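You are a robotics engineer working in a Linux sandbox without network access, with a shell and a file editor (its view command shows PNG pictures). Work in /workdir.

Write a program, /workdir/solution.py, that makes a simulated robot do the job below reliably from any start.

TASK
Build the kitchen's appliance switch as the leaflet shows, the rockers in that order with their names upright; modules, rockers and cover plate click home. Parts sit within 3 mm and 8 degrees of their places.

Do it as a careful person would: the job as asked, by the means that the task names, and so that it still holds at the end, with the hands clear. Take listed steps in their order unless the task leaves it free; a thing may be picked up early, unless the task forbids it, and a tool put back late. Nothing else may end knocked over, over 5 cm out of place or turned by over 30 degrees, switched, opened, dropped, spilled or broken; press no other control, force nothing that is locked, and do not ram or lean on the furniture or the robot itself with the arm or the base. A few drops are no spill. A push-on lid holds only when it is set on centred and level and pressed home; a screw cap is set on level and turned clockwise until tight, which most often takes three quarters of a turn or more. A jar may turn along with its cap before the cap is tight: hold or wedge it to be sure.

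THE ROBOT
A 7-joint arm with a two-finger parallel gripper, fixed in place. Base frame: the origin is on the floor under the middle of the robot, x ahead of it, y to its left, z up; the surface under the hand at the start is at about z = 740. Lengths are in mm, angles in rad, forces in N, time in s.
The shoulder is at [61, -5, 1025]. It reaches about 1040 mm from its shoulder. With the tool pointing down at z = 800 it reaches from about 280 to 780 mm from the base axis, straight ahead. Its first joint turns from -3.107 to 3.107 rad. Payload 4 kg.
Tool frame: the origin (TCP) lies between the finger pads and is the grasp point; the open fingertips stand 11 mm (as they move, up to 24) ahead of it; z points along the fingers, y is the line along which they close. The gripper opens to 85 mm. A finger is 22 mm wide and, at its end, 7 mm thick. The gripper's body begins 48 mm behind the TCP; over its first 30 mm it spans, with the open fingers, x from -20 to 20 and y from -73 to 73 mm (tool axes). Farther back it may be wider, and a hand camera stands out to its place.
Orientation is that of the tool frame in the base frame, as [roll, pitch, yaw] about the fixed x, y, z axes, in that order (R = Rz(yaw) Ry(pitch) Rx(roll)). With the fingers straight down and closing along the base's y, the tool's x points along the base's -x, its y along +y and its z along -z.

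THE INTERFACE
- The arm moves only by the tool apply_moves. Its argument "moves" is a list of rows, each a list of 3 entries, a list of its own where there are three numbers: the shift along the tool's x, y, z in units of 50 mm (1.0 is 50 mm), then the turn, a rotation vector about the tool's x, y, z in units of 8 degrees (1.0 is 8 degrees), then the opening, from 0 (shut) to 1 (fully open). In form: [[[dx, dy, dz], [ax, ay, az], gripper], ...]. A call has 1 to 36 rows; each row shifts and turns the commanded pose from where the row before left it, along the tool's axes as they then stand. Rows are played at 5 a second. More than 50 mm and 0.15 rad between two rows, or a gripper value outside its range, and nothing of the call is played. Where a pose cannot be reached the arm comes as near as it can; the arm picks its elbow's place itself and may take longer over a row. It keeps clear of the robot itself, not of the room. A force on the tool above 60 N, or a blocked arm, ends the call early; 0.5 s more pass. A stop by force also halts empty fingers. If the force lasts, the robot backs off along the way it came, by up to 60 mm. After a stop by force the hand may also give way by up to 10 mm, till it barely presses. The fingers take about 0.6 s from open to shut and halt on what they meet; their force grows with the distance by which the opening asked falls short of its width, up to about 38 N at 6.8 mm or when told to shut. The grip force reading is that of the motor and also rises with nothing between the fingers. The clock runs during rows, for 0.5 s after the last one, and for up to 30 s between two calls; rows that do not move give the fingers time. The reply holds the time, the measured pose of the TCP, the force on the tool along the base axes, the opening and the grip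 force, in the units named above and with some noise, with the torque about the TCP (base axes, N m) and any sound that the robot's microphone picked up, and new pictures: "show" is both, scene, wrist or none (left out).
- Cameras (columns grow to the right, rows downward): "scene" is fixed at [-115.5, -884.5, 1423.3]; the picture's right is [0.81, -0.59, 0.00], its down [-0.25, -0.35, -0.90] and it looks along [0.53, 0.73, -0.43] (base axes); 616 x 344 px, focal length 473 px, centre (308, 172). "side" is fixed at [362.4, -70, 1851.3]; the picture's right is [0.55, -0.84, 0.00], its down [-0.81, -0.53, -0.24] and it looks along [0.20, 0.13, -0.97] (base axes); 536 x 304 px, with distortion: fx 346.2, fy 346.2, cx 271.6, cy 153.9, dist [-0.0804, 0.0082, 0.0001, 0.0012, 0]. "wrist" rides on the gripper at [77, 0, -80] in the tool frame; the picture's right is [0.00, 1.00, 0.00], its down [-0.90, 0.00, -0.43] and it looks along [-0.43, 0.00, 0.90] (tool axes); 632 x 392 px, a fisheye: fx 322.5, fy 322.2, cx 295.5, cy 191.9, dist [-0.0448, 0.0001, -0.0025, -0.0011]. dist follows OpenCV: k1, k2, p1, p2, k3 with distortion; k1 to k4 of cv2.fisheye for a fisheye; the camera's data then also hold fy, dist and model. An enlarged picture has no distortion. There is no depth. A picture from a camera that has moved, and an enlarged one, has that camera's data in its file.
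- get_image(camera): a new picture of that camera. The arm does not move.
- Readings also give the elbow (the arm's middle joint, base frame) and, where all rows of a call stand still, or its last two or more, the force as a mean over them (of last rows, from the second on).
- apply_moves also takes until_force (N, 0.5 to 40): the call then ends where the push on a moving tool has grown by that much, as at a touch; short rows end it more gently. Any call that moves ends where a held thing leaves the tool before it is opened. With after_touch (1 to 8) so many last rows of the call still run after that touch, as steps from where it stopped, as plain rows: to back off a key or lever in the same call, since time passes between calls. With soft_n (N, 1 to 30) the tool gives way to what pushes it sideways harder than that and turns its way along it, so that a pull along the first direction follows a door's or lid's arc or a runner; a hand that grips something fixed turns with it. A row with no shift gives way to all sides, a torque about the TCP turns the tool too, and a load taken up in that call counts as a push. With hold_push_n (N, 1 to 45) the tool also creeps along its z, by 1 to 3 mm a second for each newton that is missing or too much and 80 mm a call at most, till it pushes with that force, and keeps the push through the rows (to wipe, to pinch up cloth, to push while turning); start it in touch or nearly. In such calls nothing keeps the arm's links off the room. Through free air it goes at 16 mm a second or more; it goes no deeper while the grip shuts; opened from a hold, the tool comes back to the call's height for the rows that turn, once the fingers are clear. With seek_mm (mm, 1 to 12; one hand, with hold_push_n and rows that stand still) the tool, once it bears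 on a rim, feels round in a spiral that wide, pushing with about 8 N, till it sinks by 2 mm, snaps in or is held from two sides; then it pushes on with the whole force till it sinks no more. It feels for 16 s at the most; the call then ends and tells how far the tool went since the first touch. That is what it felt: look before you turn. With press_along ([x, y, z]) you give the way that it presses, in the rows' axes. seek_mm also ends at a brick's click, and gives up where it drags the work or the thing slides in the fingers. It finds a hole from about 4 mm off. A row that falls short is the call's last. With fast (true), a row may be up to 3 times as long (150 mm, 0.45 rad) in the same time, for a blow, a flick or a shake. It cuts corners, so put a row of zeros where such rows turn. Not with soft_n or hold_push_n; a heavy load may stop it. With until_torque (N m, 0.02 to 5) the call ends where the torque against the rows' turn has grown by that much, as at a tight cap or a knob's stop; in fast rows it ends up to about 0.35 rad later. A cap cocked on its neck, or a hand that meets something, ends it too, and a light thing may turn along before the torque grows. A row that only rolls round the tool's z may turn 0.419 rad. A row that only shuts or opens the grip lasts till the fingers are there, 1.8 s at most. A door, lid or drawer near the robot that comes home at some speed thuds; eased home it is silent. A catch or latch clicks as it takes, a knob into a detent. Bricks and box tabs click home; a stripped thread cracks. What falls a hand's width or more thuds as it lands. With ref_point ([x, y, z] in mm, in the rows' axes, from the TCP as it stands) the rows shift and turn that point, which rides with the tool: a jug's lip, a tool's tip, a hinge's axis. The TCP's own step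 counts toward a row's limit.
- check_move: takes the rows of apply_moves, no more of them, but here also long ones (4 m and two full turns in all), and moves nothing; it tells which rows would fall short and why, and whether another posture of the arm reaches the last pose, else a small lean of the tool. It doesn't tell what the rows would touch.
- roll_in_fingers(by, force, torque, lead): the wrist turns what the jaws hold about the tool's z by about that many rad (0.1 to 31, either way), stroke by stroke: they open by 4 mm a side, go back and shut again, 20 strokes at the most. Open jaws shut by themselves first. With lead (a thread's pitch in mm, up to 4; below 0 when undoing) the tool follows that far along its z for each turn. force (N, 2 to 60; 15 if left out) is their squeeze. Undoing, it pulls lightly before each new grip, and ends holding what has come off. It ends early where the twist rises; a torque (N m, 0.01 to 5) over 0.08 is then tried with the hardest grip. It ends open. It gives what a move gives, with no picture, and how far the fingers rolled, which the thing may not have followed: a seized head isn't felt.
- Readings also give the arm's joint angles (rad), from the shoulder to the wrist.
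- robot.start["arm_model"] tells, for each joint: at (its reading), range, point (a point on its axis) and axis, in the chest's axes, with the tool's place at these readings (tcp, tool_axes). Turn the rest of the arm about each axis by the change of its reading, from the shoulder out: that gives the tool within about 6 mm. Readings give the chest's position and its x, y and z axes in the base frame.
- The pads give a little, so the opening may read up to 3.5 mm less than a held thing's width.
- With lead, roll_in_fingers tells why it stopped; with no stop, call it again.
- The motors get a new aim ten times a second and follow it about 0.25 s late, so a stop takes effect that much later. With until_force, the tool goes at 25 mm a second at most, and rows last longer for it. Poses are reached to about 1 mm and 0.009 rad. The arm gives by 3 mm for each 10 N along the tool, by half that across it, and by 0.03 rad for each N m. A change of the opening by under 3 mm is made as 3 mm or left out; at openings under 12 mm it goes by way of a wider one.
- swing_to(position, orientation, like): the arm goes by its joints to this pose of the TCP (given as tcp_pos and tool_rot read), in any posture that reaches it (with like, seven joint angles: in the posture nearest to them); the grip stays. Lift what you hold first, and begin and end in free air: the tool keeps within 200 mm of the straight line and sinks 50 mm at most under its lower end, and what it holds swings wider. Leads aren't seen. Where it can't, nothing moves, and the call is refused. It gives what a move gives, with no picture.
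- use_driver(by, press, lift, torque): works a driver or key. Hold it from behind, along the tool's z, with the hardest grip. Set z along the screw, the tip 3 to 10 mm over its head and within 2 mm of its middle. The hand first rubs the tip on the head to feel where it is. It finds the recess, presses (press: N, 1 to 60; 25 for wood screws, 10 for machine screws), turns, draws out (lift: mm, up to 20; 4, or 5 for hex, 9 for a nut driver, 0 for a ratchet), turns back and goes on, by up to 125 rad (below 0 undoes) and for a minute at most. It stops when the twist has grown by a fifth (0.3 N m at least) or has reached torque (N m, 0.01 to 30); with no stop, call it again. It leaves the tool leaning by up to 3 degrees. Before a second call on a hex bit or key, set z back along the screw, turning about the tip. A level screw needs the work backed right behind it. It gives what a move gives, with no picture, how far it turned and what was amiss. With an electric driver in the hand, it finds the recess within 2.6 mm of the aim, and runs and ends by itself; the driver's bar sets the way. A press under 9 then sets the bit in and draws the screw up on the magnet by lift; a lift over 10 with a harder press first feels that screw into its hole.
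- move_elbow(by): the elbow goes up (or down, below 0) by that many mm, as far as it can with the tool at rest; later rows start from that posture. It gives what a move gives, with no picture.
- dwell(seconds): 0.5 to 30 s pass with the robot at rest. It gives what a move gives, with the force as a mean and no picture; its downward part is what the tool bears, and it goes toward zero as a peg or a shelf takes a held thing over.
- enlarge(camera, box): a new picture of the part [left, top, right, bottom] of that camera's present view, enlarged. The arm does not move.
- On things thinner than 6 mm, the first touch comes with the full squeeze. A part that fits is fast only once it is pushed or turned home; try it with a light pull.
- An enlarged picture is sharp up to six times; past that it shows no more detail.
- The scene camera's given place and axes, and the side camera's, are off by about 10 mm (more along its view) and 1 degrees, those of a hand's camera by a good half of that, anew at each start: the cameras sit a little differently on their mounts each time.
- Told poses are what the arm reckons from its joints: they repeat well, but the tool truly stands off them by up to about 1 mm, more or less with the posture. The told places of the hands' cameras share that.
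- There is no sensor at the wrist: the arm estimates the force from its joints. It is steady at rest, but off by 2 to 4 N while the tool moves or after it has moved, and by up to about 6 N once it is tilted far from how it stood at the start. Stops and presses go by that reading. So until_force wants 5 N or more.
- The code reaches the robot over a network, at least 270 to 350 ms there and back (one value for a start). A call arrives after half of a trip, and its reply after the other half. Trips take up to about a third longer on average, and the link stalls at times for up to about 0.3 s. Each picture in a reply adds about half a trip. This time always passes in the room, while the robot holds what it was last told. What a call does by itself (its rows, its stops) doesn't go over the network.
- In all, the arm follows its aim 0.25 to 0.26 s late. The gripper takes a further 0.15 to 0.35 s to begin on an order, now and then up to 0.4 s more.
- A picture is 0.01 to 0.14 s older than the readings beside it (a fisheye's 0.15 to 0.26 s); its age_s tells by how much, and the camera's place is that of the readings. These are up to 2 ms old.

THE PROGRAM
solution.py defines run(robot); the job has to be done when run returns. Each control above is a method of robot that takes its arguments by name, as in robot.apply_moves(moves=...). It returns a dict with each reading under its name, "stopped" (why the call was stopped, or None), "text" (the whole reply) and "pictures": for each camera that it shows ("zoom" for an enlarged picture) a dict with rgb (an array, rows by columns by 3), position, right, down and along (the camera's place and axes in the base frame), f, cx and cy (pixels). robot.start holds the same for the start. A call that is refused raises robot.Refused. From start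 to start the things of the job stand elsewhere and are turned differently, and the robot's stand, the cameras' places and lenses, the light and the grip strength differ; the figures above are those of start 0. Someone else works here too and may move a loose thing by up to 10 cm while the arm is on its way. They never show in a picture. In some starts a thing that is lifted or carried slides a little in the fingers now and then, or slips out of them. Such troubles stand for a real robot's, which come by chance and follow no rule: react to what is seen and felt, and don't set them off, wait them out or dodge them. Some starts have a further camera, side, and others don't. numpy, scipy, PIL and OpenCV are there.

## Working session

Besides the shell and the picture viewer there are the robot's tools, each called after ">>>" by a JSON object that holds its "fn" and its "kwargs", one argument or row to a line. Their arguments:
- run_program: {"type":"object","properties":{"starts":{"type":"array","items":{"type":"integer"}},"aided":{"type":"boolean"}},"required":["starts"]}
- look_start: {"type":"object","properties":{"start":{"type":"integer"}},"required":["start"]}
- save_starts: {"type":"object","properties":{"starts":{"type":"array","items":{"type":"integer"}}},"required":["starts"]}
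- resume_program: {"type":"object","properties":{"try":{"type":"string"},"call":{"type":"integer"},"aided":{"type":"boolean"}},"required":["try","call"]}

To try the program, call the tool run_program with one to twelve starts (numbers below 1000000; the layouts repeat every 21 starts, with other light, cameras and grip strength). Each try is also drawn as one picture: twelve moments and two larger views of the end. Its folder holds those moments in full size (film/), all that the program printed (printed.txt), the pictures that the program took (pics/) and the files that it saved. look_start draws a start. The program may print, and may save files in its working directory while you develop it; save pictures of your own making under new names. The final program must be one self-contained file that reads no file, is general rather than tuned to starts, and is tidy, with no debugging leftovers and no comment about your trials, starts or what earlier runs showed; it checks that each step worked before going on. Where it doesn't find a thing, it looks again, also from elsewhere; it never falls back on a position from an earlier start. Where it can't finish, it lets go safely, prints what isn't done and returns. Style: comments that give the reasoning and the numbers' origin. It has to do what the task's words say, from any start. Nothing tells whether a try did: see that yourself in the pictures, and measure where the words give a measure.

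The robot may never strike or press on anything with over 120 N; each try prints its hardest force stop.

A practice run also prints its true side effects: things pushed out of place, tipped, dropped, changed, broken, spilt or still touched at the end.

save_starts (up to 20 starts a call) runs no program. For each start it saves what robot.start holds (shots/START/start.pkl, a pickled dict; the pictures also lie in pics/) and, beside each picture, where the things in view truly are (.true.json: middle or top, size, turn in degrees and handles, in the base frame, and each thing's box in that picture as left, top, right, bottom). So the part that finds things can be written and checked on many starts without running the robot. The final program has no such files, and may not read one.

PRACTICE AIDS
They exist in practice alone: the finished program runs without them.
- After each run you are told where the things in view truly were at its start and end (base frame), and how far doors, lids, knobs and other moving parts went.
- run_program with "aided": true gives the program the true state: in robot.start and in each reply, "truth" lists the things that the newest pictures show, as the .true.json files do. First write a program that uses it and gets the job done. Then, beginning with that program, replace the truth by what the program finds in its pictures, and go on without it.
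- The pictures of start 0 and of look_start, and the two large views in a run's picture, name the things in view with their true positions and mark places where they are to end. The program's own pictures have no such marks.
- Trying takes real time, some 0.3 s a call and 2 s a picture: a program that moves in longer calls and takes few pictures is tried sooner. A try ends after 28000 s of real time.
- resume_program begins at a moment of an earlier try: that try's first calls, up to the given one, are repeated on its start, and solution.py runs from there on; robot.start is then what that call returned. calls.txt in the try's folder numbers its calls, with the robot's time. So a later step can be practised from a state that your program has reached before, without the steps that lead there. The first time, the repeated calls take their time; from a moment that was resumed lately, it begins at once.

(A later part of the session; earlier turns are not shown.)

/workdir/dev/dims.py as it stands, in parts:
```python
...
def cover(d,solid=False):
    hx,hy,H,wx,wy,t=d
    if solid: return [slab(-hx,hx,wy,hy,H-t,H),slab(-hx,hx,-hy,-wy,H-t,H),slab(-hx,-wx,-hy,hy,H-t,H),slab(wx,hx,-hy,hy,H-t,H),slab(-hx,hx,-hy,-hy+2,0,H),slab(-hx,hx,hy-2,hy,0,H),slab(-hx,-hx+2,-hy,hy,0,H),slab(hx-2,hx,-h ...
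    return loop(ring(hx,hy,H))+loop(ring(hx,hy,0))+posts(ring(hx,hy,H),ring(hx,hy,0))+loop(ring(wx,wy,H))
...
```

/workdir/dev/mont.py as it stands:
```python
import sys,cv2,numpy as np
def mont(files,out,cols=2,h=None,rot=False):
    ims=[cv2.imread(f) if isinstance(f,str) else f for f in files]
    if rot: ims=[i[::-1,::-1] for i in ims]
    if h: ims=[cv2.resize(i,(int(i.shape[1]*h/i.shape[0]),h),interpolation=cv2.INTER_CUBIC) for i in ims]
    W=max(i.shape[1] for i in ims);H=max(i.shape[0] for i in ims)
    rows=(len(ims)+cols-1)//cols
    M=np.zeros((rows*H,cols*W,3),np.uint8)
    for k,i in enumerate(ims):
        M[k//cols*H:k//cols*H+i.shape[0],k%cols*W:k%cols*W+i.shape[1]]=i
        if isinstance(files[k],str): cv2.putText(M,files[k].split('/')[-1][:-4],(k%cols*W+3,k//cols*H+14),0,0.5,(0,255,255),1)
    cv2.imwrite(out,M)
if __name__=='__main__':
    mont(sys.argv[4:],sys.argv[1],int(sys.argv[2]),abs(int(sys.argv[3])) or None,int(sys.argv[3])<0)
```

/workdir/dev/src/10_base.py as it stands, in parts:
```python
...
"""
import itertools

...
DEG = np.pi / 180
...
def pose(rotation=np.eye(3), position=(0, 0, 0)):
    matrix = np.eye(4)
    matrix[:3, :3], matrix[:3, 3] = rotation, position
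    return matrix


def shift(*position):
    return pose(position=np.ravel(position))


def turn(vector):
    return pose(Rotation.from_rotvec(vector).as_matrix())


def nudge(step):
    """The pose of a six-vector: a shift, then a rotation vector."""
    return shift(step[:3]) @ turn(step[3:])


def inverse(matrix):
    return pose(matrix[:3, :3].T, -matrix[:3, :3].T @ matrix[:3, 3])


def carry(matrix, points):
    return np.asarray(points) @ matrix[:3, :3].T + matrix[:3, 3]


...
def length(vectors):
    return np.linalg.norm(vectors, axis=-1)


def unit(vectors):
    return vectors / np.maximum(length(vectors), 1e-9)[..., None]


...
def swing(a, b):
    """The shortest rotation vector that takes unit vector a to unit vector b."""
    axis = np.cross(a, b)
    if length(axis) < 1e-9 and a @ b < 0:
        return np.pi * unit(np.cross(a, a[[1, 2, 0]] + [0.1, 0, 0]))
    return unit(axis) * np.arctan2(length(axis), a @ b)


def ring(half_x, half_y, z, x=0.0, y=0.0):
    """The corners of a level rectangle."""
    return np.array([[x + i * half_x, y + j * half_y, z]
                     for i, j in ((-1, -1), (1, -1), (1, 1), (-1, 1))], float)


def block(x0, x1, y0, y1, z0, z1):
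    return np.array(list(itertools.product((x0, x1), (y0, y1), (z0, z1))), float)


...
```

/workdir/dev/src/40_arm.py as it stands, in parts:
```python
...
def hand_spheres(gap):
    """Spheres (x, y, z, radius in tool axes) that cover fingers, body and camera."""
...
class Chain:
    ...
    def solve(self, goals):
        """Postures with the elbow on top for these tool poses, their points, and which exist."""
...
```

View /workdir/dev/b.png

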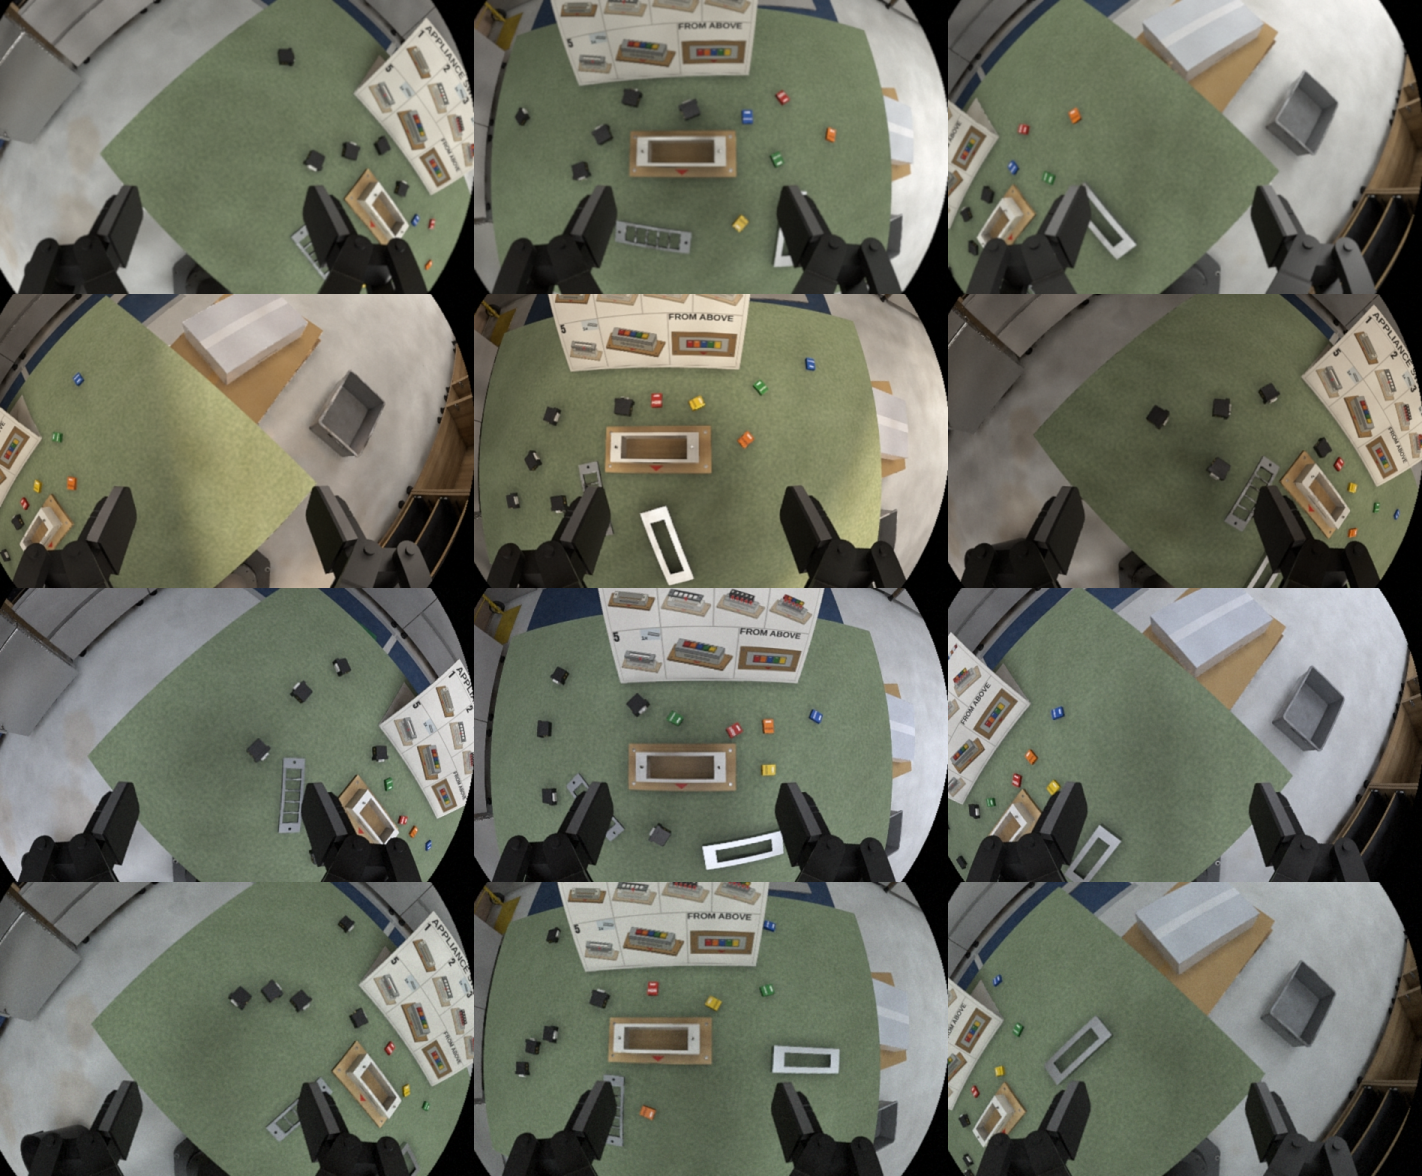

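View /workdir/dev/a.png

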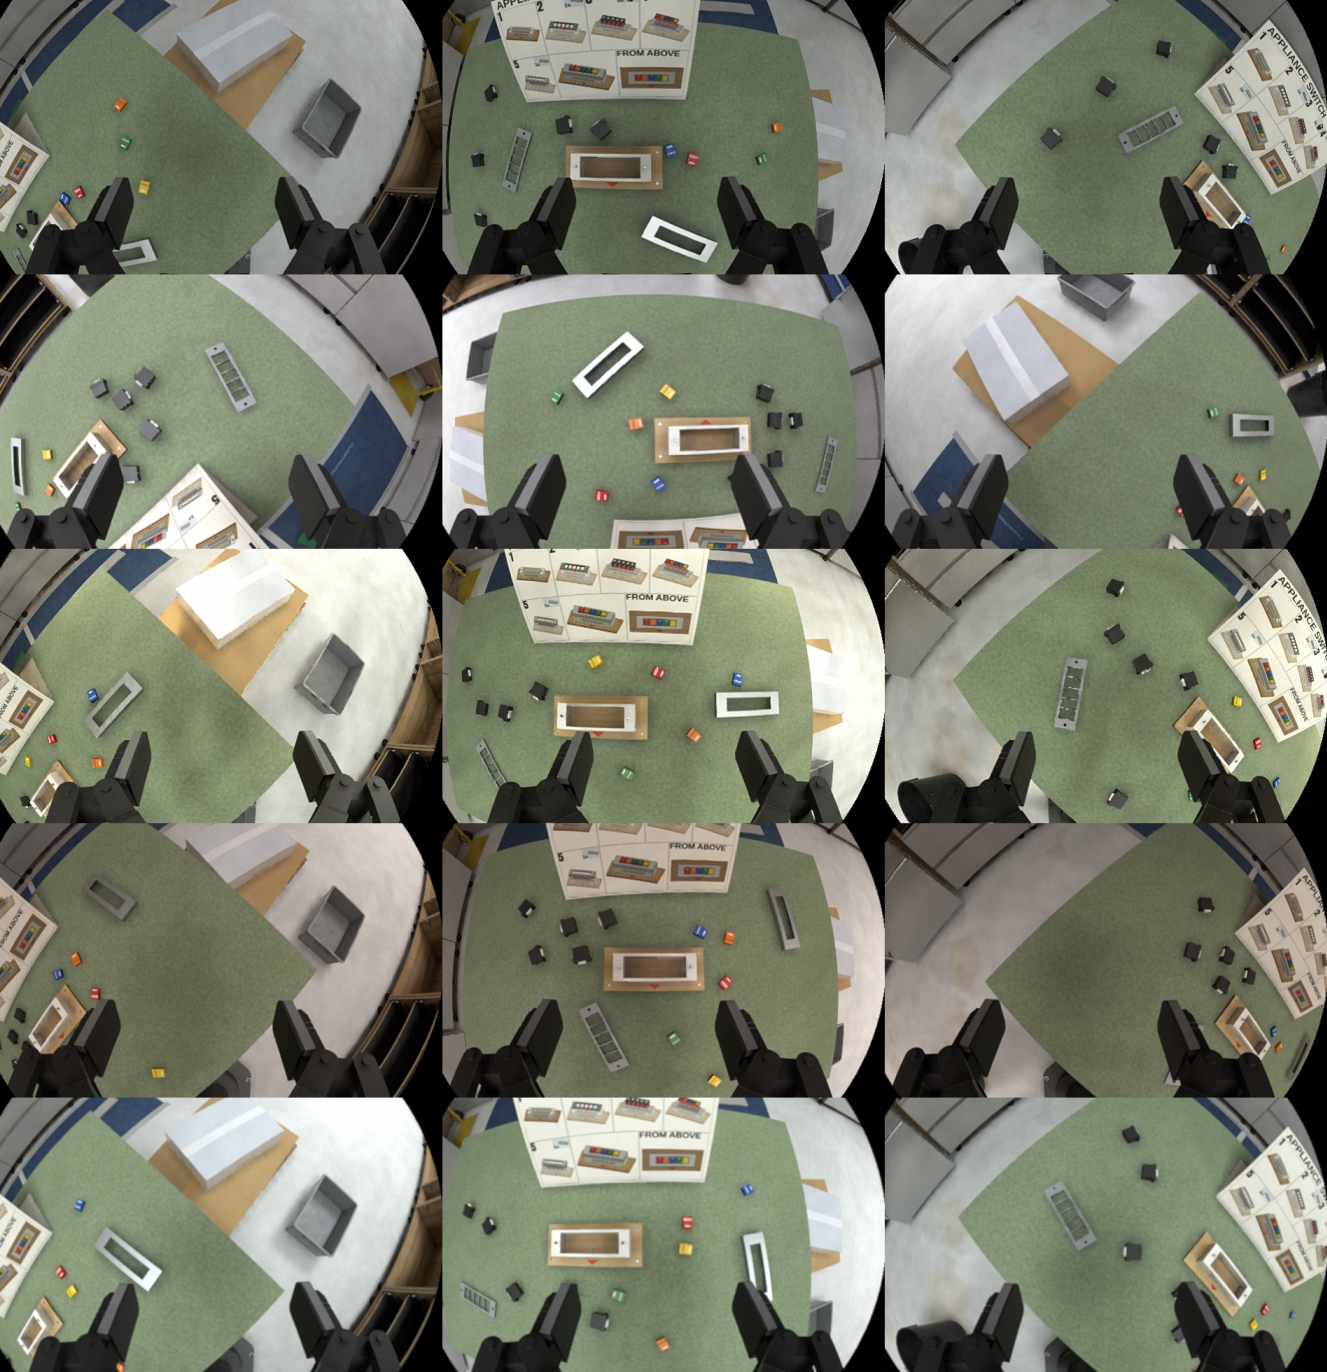

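```bash
cd /workdir; python - <<'E'
import pickle,sys,numpy as np,cv2,json,glob
sys.path.insert(0,'dev')
from mont import mont
ims=[]
for s in range(12):
    L=pickle.load(open(f'runs/006_start{s}/log.pkl','rb'))
    for r in L[1:]:
        if 'zoom' in r['pictures']: ims.append(np.ascontiguousarray(r['pictures']['zoom']['rgb'][:,:,::-1]));print(s,ims[-1].shape,r['pictures']['zoom']['f'])
ims=ims[:2]+['shots/1/pics/000_scene.png','shots/0/pics/000_scene.png']
mont(ims,'dev/a.png',2,450)
for s in range(24):
    th={}
    for f in glob.glob(f'shots/{s}/pics/*.true.json'):
        for t in json.load(open(f))['things']: th[t['name']]=t
    if s==0: print(list(th)); print([t for n,t in th.items() if 'leaf' in n or 'box' in n])
    l=[t for n,t in th.items() if 'leaf' in n]; b=[t for n,t in th.items() if 'box' in n]
    print(s,[(t['name'],t['centre'],t['yaw']) for t in l+b])
E
```

```text
0 (344, 616, 3) 1819.4
['grid frame', 'switch module', 'red hob rocker', 'orange oven rocker', 'blue fridge rocker', 'green washer rocker', 'yellow hood rocker', 'steel cover plate']
[]
0 []
1 [('appliance switch leaflet', [308.0, 251.0, 873.0], 91.0)]
2 [('appliance switch leaflet', [309.0, -294.0, 873.0], 48.0)]
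3 []
4 []
5 []
6 []
7 []
8 [('appliance switch leaflet', [316.0, -130.0, 873.0], 90.0)]
9 []
10 []
11 []
12 []
13 [('appliance switch leaflet', [359.0, 116.0, 873.0], 89.0)]
14 [('appliance switch leaflet', [308.0, 48.0, 873.0], 88.0)]
15 []
16 [('appliance switch leaflet', [322.0, -18.0, 873.0], 89.0)]
17 []
18 [('appliance switch leaflet', [347.0, 120.0, 873.0], 85.0)]
19 []
20 []
21 []
22 [('appliance switch leaflet', [308.0, 251.0, 873.0], 91.0)]
23 [('appliance switch leaflet', [309.0, -294.0, 873.0], 48.0)]
```

View /workdir/dev/a.png

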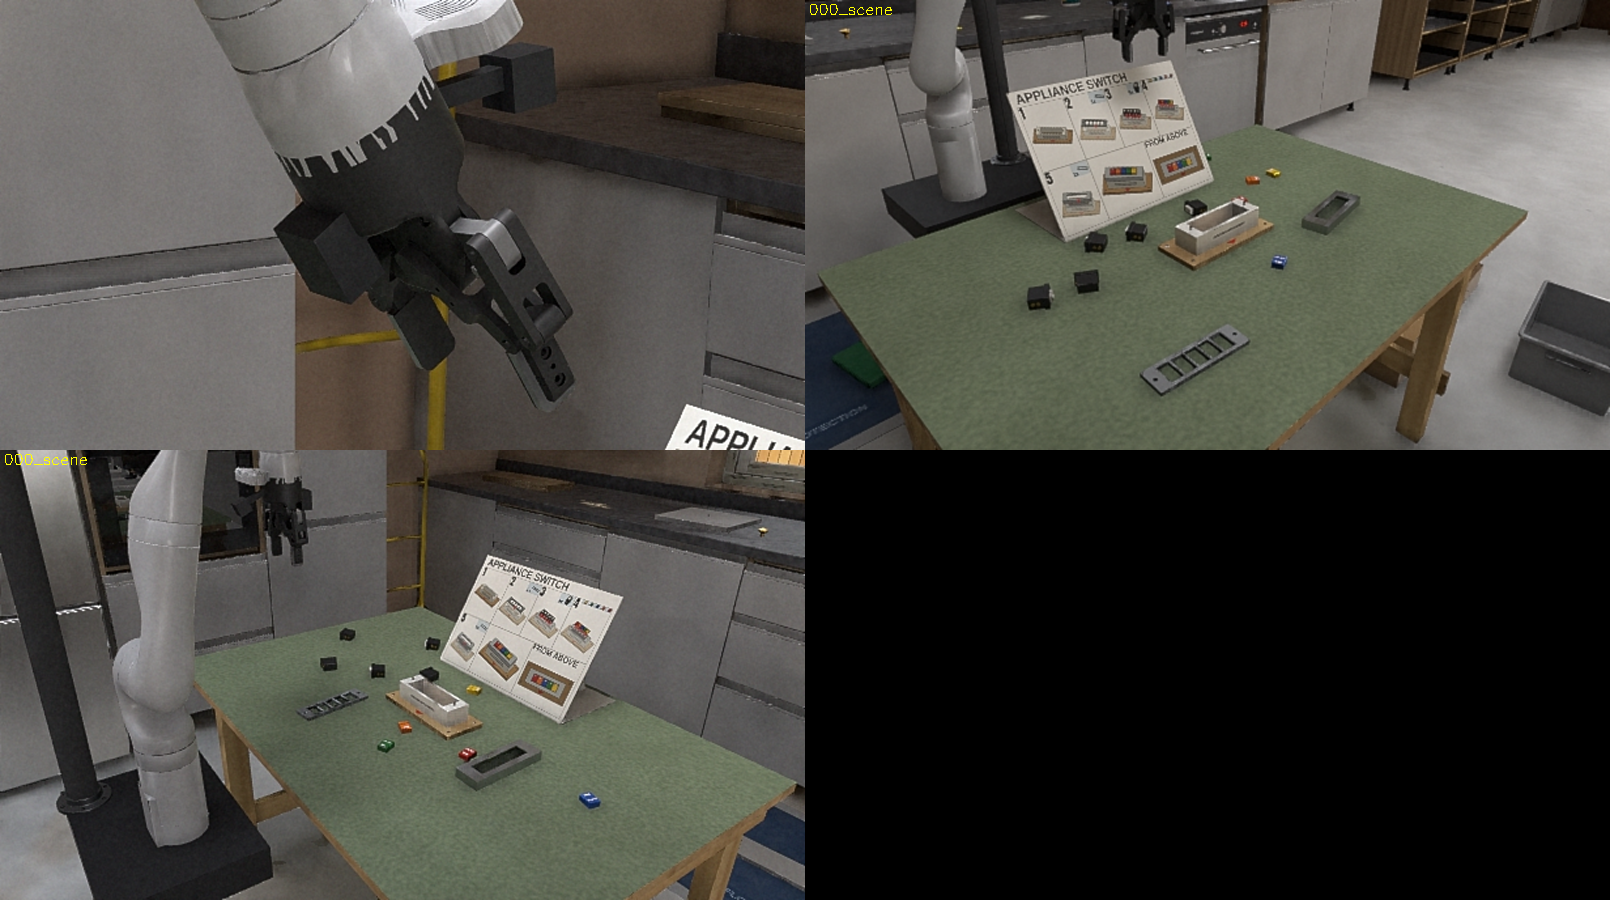

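```bash
cd /workdir; cat > dev/handov.py <<'E'
import pickle,sys,numpy as np,cv2,json,glob
exec(open('dev/src/10_base.py').read());
def fingertip(gap): return 24.4-57.15+np.sqrt(57.15**2-(gap/2-5.6)**2)
exec(open('dev/src/40_arm.py').read())
L=pickle.load(open('runs/006_start0/log.pkl','rb'))
r=L[2];c=L[3]['pictures']['zoom']
T=pose(Rotation.from_euler('xyz',r['tool_rot']).as_matrix(),r['tcp_pos'])
C=pose(np.array([c['right'],c['down'],c['along']]).T,c['position'])
im=cv2.resize((255*(c['rgb'][:,:,::-1]/255.)**.6).astype(np.uint8),None,fx=2,fy=2,interpolation=cv2.INTER_CUBIC)
def pr(p):
    q=carry(inverse(C)@T,p);return 2*np.c_[c['f']*q[:,0]/q[:,2]+c['cx'],c['f']*q[:,1]/q[:,2]+c['cy']],2*c['f']/q[:,2]
tips,_=pr(np.array([[0,46,11],[0,-46,11]]));print(tips, (inverse(T)@C)[:3,3])
off=np.array([553,405])*344*2/450-tips[tips[:,0].argmax()];print(off)
S=hand_spheres(85);uv,k=pr(S[:,:3])
for u,kk,s in zip(uv+off,k,S): cv2.circle(im,tuple(int(a) for a in u),int(kk*s[3]),(0,255,255),1)
u,_=pr(np.array([[77,0,-80],[0,0,0],[-50,0,-80],[-50,0,-120],[77,0,-160]]))
for a in u+off: cv2.circle(im,tuple(int(b) for b in a),4,(0,0,255),-1)
cv2.imwrite('dev/a.png',im)
for s in (0,21,1,22,2,23):
    th={}
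    for f in glob.glob(f'shots/{s}/pics/*.true.json'):
        for t in json.load(open(f))['things']: th[t['name']]=t
    print(s,th['grid frame']['centre'],th['steel cover plate']['centre'])
E
python dev/handov.py
```

```text
[[802.37426465 621.68081634]
 [619.79646868 562.28913269]] [-426.2383806   881.42312393 -617.97977274]
[43.1012909  -2.48081634]
0 [480.0, 233.0, 744.0] [623.0, -169.0, 750.0]
21 [480.0, 233.0, 744.0] [623.0, -169.0, 750.0]
1 [819.0, -1.0, 744.0] [697.0, 525.0, 750.0]
22 [819.0, -1.0, 744.0] [697.0, 525.0, 750.0]
2 [95.0, -584.0, 744.0] [753.0, -450.0, 750.0]
23 [95.0, -584.0, 744.0] [754.0, -450.0, 750.0]
```

View /workdir/dev/a.png

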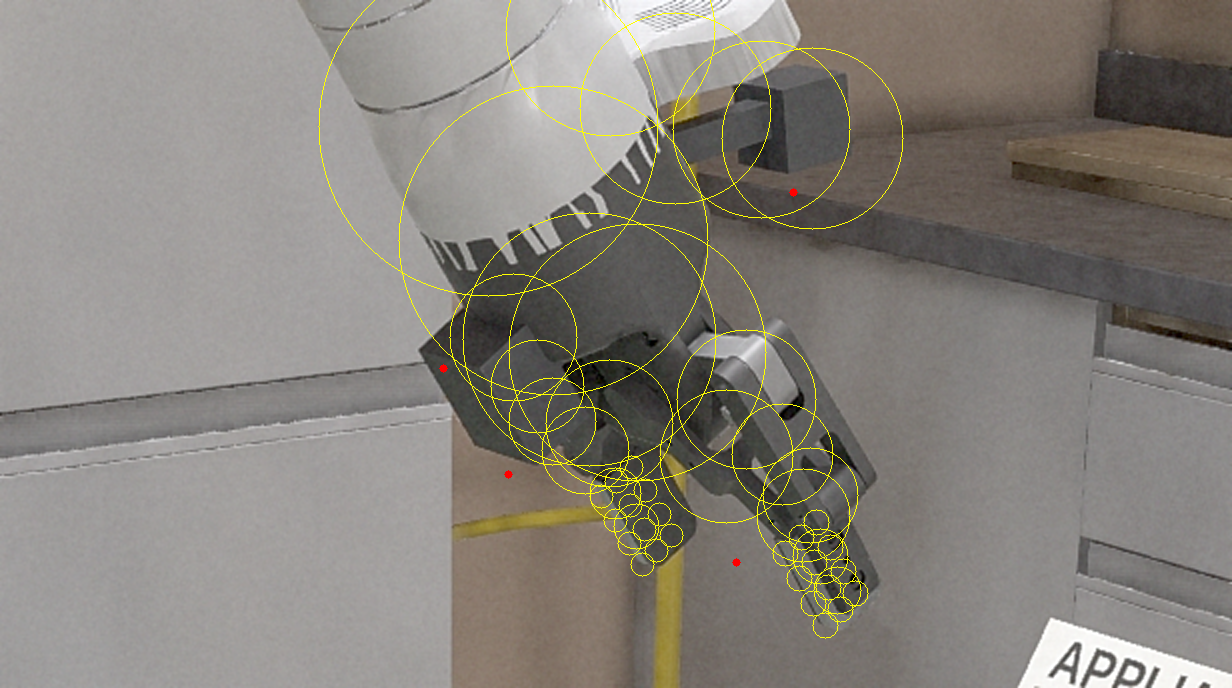

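```bash
cd /workdir
cat > dev/src/20_shapes.py <<'E'
# ---------------------------------------------------------------- the things

def wires(*rings):
    """The edges round each ring of corners, and from each ring to the next."""
    rings = np.array(rings)
    around = np.stack([rings, np.roll(rings, -1, 1)], 2).reshape(-1, 2, 3)
    across = np.stack([rings[:-1], rings[1:]], 2).reshape(-1, 2, 3)
    return np.vstack([around, across])


def circle(radius, x, z):
    angles = np.arange(12) * 30 * DEG
    return wires(np.c_[x + radius * np.cos(angles), radius * np.sin(angles), np.full(12, z)])


def walls(outer_x, outer_y, inner_x, inner_y, z0, z1):
    """Four blocks round a rectangular opening."""
    half = [block(-outer_x, outer_x, inner_y, outer_y, z0, z1),
            block(inner_x, outer_x, -outer_y, outer_y, z0, z1)]
    return half + [corners * [-1, -1, 1] for corners in half]


def faces(corners):
    """The planes (outward normal, offset) that bound a convex solid."""
    return np.unique(ConvexHull(corners).equations.round(6), axis=0)


def hidden(points, eye, solids, depth=1.0):
    """Whether a solid lies on the line from the eye, up to `depth` times the way to each point."""
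    result = np.zeros(points.shape[:-1], bool)
    for planes in solids:
        # The solid counts as 0.1 mm smaller, so that it does not hide its own edges.
        height = eye @ planes[:, :3].T + planes[:, 3] + 0.1
        climb = (points - eye) @ planes[:, :3].T
        share = -height / np.where(np.abs(climb) < 1e-9, 1e-9, climb)
        result |= np.where(climb < -1e-9, share, 0).max(-1) < np.where(climb >= -1e-9, share, depth).min(-1)
    return result


class Shape:
    """A rigid thing: convex solids, the edges that a picture may show, and how to hold it.

    A grip is (middle, closing axis, width, half size of the faces that the pads meet).
    """

    def __init__(self, name, solids, edges, grips=()):
        self.name, self.solids, self.grips = name, solids, grips
        self.planes = [faces(corners) for corners in solids]
        self.corners = np.vstack(solids)
        low, high = self.corners.min(0), self.corners.max(0)
        self.middle, self.radius = (low + high) / 2, length(high - low) / 2
        edges = np.vstack(edges)
        spans = edges[:, 1] - edges[:, 0]
        counts = np.ceil(length(spans) / (1.5 + self.radius / 25)).astype(int)
        self.points = np.vstack([edge[0] + np.outer((np.arange(count) + 0.5) / count, span)
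                                 for edge, span, count in zip(edges, spans, counts)])
        self.directions = np.repeat(unit(spans), counts, 0)
        # Points in and closely round the thing: there a picture shows either it or the table.
        rim = 4 + self.radius / 10
        self.cloud = np.random.default_rng(0).uniform(low - rim, high + rim, (250, 3))
        self.rests = [self.rest(side) for side in ((-Z, Z, X, -X, Y, -Y) if grips else (-Z,))]

    def rest(self, side):
        """The pose of the thing as it lies with that side on the plane z = 0, over the origin."""
        planes = faces(self.corners - self.middle)
        lowest = planes[np.argmax(planes[:, :3] @ side / -planes[:, 3])]
        return shift(0, 0, -lowest[3]) @ turn(swing(lowest[:3], -Z)) @ shift(-self.middle)


# The kit's sizes, measured from close pictures. x runs along the row of five
# and y away from the reader; a part's origin is in the face that it is seated on.
PITCH = 25.0
WINDOWS = PITCH * np.arange(-2, 3)
ARROW = np.array([[0, -45, -40], [15, -33, -40], [-15, -33, -40]], float)

BOX = Shape(        # with its board; the origin is in the middle of the box's top
    "box",
    [block(-115, 115, -50, 50, -52, -40), block(-78, -72, -3, 3, 0, 7), block(72, 78, -3, 3, 0, 7),
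     *walls(88, 29, 66, 23, -40, 0)],
    [wires(ring(115, 50, -52), ring(115, 50, -40)), wires(ring(88, 29, -40), ring(88, 29, 0)),
     wires(ring(66, 23, -40), ring(66, 23, 0)), wires(ARROW), circle(3, -75, 0), circle(3, 75, 0)])

FRAME = Shape(
    "frame",
    walls(84, 25, 60.8, 18.3, 0, 8) + [block(x + 10.8, x + 14.2, -19, 19, 0, 7.5) for x in WINDOWS[:4]],
    [wires(ring(84, 25, 0), ring(84, 25, 8)), circle(3.6, -75, 8), circle(3.6, 75, 8)]
    + [wires(ring(*size, x)) for x in WINDOWS for size in ((11.8, 19.3, 8), (10.8, 18.3, 7), (10.8, 18.3, 0))],
    [((0, 0, 4), Y, 50.0, (84, 0, 4)), ((0, 0, 4), X, 28.4, (0, 18, 4))])

FLANGE = [ring(12, 21, 0), ring(12, 21, 8)]
BODY = [ring(10.5, 18, 0), ring(10.5, 18, -25.4), ring(8.9, 16.4, -27)]
NUB = [ring(6, 10, 8), ring(6, 10, 11.8), ring(4.8, 8.8, 13)]
MODULE = Shape(
    "module",
    [np.vstack(rings) for rings in (FLANGE, BODY, NUB)],
    [wires(*rings) for rings in (FLANGE, BODY, NUB)],
    [((0, 0, 4), Y, 42.0, (12, 0, 4)), ((0, 0, 4), X, 24.0, (0, 21, 4)), ((0, 0, -7), Z, 40.0, (5, 9, 0))])

CAP = [ring(11.5, 15, 0), ring(11.5, 15, 11), ring(10.5, 14, 12)]
NAME_BAR = ring(6, 1.5, 12, y=9)
ROCKER = Shape(
    "rocker",
    [np.vstack(CAP)],
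    [wires(*CAP), wires(NAME_BAR), wires(ring(6.3, 10.3, 0))],
    [((0, 0, 6), Y, 30.0, (11, 0, 6)), ((0, 0, 6), X, 23.0, (0, 15, 6)), ((0, 0, 6), Z, 12.0, (10, 14, 0))])

COVER = Shape(
    "cover",
    walls(88, 29, 62.5, 16, 17, 20) + walls(88, 29, 85, 26, 0, 17),
    [wires(ring(88, 29, 0), ring(88, 29, 20)), wires(ring(62.5, 16, 20)), wires(ring(85, 26, 0))],
    [((0, 0, 10), Y, 58.0, (88, 0, 10)), ((75, 0, 15), X, 25.5, (0, 16, 5)), ((-75, 0, 15), X, 25.5, (0, 16, 5))])

# An A3 sheet that leans back on its foot plate; the origin is under the middle of its lower edge.
SHEET = turn(63 * DEG * X)
PAGE = carry(SHEET, ring(210, 148.5, 0, y=148.5))
LEAFLET = Shape(
    "leaflet",
    [np.vstack([PAGE, PAGE + [0, 4, 0]]), block(-210, 210, 0, 193, 0, 4)],
    [wires(PAGE)])


def fingertip(gap):
    """How far the tips stand ahead of the TCP: the fingers swing on links of 57 mm."""
    return np.sqrt(57.15 ** 2 - (gap / 2 - 5.6) ** 2) - 32.75


def finger_solids(gap):
    """What hides things from the hand camera: pads, their backs and the links, in tool axes."""
    tip, face = fingertip(gap), gap / 2
    half = [block(-11.5, 11.5, face - 0.3, face + 8, tip - 40, tip + 0.5),
            block(-9, 9, face + 6, face + 17, tip - 45, tip - 4),
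            np.vstack([block(-21, 21, face - 3, face + 36, tip - 60, tip - 37), block(-21, 21, 5, 78, -95, -85)])]
    return half + [corners * [1, -1, 1] for corners in half]


E
cat > dev/src/30_view.py <<'E'
# ---------------------------------------------------------------- pictures

def sample(image, pixels):
    """The image's values at these places, blended between pixels; zero outside."""
    flat = pixels.reshape(-1, pixels.shape[-2], 2).astype(np.float32)
    values = cv2.remap(image, flat, None, cv2.INTER_LINEAR)
    return values.reshape(pixels.shape[:-1] + image.shape[2:])


def blur(image, sigma):
    return cv2.GaussianBlur(image, (0, 0), sigma)


class View:
    """A picture from the hand camera, plain (fisheye) or enlarged, and what blocks its sight."""

    def __init__(self, picture, mount, tool, gap):
        axes = Rotation.from_matrix(np.array([picture[key] for key in ("right", "down", "along")]).T)
        self.told = pose(axes.as_matrix(), picture["position"])
        self.camera = self.told @ mount
        self.eye = self.camera[:3, 3]
        self.focal = np.array([picture["f"], picture.get("fy", picture["f"])])
        self.centre = np.array([picture["cx"], picture["cy"]]) - 0.5
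        self.bend = np.r_[1, picture["dist"]] if picture.get("model") == "fisheye" else None
        self.rgb = np.asarray(picture["rgb"], np.float32)
        self.size = np.array(self.rgb.shape[1::-1])
        # A camera's grain grows with the root of the brightness, so in the root it is even.
        self.root = blur(np.sqrt(self.rgb + 4), 1.0)
        self.slopes = [cv2.Sobel(self.root, cv2.CV_32F, i, 1 - i, scale=1 / 8) for i in (1, 0)]
        self.grain = float(np.median(length(np.dstack(self.slopes))))
        self.fingers = [carry(tool, corners) for corners in finger_solids(gap)]
        self.screens = list(self.fingers)

    def project(self, points):
        local = carry(inverse(self.camera), points)
        if self.bend is None:
            return local[..., :2] / np.maximum(local[..., 2:], 1) * self.focal + self.centre
        angle = np.minimum(np.arctan2(length(local[..., :2]), local[..., 2]), 1.4)
        radius = angle * np.polyval(self.bend[::-1], angle ** 2)
        return unit(local[..., :2]) * radius[..., None] * self.focal + self.centre

    def ground(self, pixels, z):
        """Where the rays of these pixels meet the level z."""
        flat = (np.asarray(pixels, float) - self.centre) / self.focal
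        if self.bend is not None:
            angles = np.linspace(0, 1.4, 200)
            angle = np.interp(length(flat), angles * np.polyval(self.bend[::-1], angles ** 2), angles)
            flat = unit(flat) * np.tan(angle)[..., None]
        rays = np.insert(flat, 2, 1, -1) @ self.camera[:3, :3].T
        return self.eye + rays * ((z - self.eye[2]) / np.minimum(rays[..., 2], -1e-3))[..., None]

    def scale(self, point):
        """Pixels for each mm, at this point."""
        return self.focal[0] / length(point - self.eye)

    def holds(self, points, margin=4):
        """Whether these points are inside the picture; a fisheye's ends 58 degrees off its axis."""
        pixels = self.project(points)
        return (((pixels > margin) & (pixels < self.size - 1 - margin)).all(-1)
                & (unit(points - self.eye) @ self.camera[:3, 2] > np.cos(58 * DEG)))

    def shows(self, points):
        return self.holds(points) & ~hidden(points, self.eye, [faces(corners) for corners in self.screens])

    def paint(self, solids):
        """The mask of the pixels that these solids cover."""
        mask = np.zeros(self.rgb.shape[:2], np.uint8)
        for corners in solids:
            # A fisheye bends straight edges, so points along them are projected too.
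            points = np.linspace(corners[:, None], corners[None], 7).reshape(-1, 3)
            points = points[unit(points - self.eye) @ self.camera[:3, 2] > 0.2]
            if len(points) > 2:
                cv2.fillConvexPoly(mask, cv2.convexHull(self.project(points).round().astype(np.int32)), 1)
        return mask > 0

    @cached_property
    def foreign(self):
        """For each pixel, from -1 where it shows the bench's green top to 1 where it does not.

        Hue tells more than brightness, which shadows change. Sunlight tints the
        top in patches, so each pixel is compared with the green ones round it.
        """
        logs = np.log(blur(self.rgb, 0.8 if self.bend is not None else 2.5) + 3)
        look = np.dstack([logs[..., 1] - logs[..., 0], logs[..., 1] - logs[..., 2], logs[..., 1] / 7])
        green = (look[..., 0] > 0) & (look[..., 1] > 0.1) & (look[..., 0] + look[..., 1] > 0.25)
        if green.mean() < 0.02:
            return np.ones(green.shape, np.float32)
        usual = np.median(look[green], 0)
        odd = length(look - usual) / 2
        for _ in range(3):
            weight = (green & (odd < 0.1)).astype(np.float32)[..., None]
            wide = blur(cv2.resize(np.dstack([(look - usual) * weight, weight]), None, fx=1 / 8, fy=1 / 8,
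                                   interpolation=cv2.INTER_AREA), 3 if self.bend is not None else 10)
            odd = length(look - usual - cv2.resize(wide[..., :3] / (wide[..., 3:] + 0.02), tuple(self.size)))
        return np.clip((odd - 0.14) / 0.05, -1, 1).astype(np.float32)

    def outline(self, shape, place, others=True):
        """The shape's edge points that are in sight, their pixels, and the edges' normals there."""
        points = carry(place, shape.points)
        seen = ~hidden(shape.points, carry(inverse(place), self.eye), shape.planes)
        if others:
            seen &= self.shows(points)
        pixels = self.project(points[seen])
        along = unit(self.project(carry(place, shape.points + 0.1 * shape.directions)[seen]) - pixels)
        return points[seen], pixels, along[:, ::-1] * [1, -1]

    def ridges(self, pixels, normals, reach):
        """Where picture edges cross each normal, in pixels from its point, and how clearly (0 to 1)."""
        steps = np.arange(-reach - 2, reach + 3.0)
        spots = pixels[:, None] + steps[:, None] * normals[:, None]
        along = normals[:, None, ::-1] * [1, -1]
        profile = sum(sample(self.root, spots + aside * along) for aside in (-3, -1.5, 0, 1.5, 3)) / 5
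        slope = length(profile[:, 2:] - profile[:, :-2]) / 2
        before, here, after = slope[:, :-2], slope[:, 1:-1], slope[:, 2:]
        peak = (here > before) & (here >= after)
        offsets = steps[2:-2] + 0.5 * peak * (before - after) / np.minimum(before - 2 * here + after, -1e-6)
        return offsets, peak * here ** 3 / (here ** 3 + (2 * self.grain) ** 3)

    def contrast(self, shape, place, offsets=np.zeros((1, 3))):
        """How well the shape parts 'not table' from 'table' (1 at best), for each shift of it."""
        inside = hidden(shape.cloud, carry(inverse(place), self.eye), shape.planes, 9.0)
        values = sample(self.clear_foreign, self.project(carry(place, shape.cloud) + offsets[:, None]))
        return (values[:, inside].mean(1) - values[:, ~inside].mean(1)) / 2

    @cached_property
    def clear_foreign(self):
        return self.foreign * ~self.paint(self.screens)

    def search(self, shape, places, offsets, step, on_table):
        """Score each place at each offset (a grid `step` mm wide); the best score and pose for each place."""
        sx, sy = self.slopes
        sigma = max(1.0, 0.4 * step * self.scale(carry(places[0], shape.middle)))
        # The doubled angle of the picture's slope tells an edge's direction, whichever side is brighter.
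        tensor = blur(np.dstack([(sx * sx - sy * sy).sum(2), 2 * (sx * sy).sum(2), (sx * sx + sy * sy).sum(2)]), sigma)
        field = tensor[..., :2] / (tensor[..., 2:] + (2 * self.grain) ** 2) * ~self.paint(self.screens)[..., None]
        results = []
        for place in places:
            points, _, normals = self.outline(shape, place, others=False)
            doubled = np.c_[normals[:, 0] ** 2 - normals[:, 1] ** 2, 2 * normals[:, 0] * normals[:, 1]]
            scores = (sample(field, self.project(points[::2] + offsets[:, None])) * doubled[::2]).sum(2).mean(1)
            if on_table:
                scores += self.contrast(shape, place, offsets)
            results.append((scores.max(), shift(offsets[scores.argmax()]) @ place))
        return sorted(results, key=lambda result: -result[0])

    def fit(self, shape, guess, spread, axes=np.eye(3), reach=4.0):
        """Draw the shape's edges onto the picture's, from up to `reach` mm off.

        `spread` is how far the guess may be off (three shifts, three turns, along `axes`).
        Gives the pose and the share of the edge points in sight that lie on an edge.
        """
        anchor = pose(axes, carry(guess, shape.middle))
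        local, step, place = inverse(anchor) @ guess, np.zeros(6), guess
        probes = np.array([0.01] * 3 + [1e-4] * 3)
        for width in np.r_[np.geomspace(max(2, reach * self.scale(anchor[:3, 3]) / 2), 1.2, 9), 1.2, 1.2]:
            points, pixels, normals = self.outline(shape, place)
            if len(points) < 20:
                return guess, 0.0
            offsets, clearness = self.ridges(pixels, normals, int(2.5 * width) + 1)
            pull = clearness * np.exp(-0.5 * (offsets / width) ** 2)
            aim = (pull * offsets).sum(1) / (pull.sum(1) + 1e-9)
            # Neighbouring points err alike, so each counts as good to the search's width only.
            weight = np.minimum(pull.sum(1), 1) / width ** 2
            own = carry(inverse(place), points)
            rates = np.array([((self.project(carry(anchor @ nudge(step + change) @ local, own)) - pixels)
                               * normals).sum(1) for change in np.diag(probes)]) / probes[:, None]
            step = step + np.linalg.solve((rates * weight) @ rates.T + np.diag(np.power(spread, -2.0)),
                                          (rates * weight) @ aim - step / np.square(spread))
            place = anchor @ nudge(step) @ local
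        return place, float(pull.max(1).mean())


E
sed -i 's/^import itertools$/import itertools\nfrom functools import cached_property/' dev/src/10_base.py
cat > dev/build.sh <<'E'
#!/bin/bash
cd /workdir; cat dev/src/*.py > dev/core.py
E
chmod +x dev/build.sh; dev/build.sh
cat > dev/t_fg.py <<'E'
import pickle,sys;sys.path.insert(0,'dev')
from core import *
from mont import mont
def tool(r): return pose(Rotation.from_euler('xyz',r['tool_rot']).as_matrix(),r['tcp_pos'])
ims=[]
for s,i in [(0,2),(4,1),(4,2),(4,3),(9,2),(10,1),(8,2),(11,2),(5,2)]:
    L=pickle.load(open(f'runs/006_start{s}/log.pkl','rb'));r=[r for r in L[1:] if 'wrist' in r['pictures']][i-1]
    v=View(r['pictures']['wrist'],np.eye(4),tool(r),r['finger_gap'])
    im=v.rgb[:,:,::-1].astype(np.uint8).copy();f=v.foreign
    im[f<0]=(im[f<0]*0.3+np.array([80,0,80])*(-f[f<0])[:,None]).astype(np.uint8)
    cs,_=cv2.findContours(v.paint(v.fingers).astype(np.uint8),cv2.RETR_LIST,cv2.CHAIN_APPROX_NONE);cv2.drawContours(im,cs,-1,(0,255,255),1)
    ims.append(im);print(v.grain)
mont(ims,'dev/a.png',3)
E
python dev/t_fg.py
```

```text
0.12721207737922668
0.09375166893005371
0.1029963344335556
0.09506933391094208
0.11817672103643417
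0.09575356543064117
0.10232752561569214
0.09733833372592926
0.11647910624742508
```

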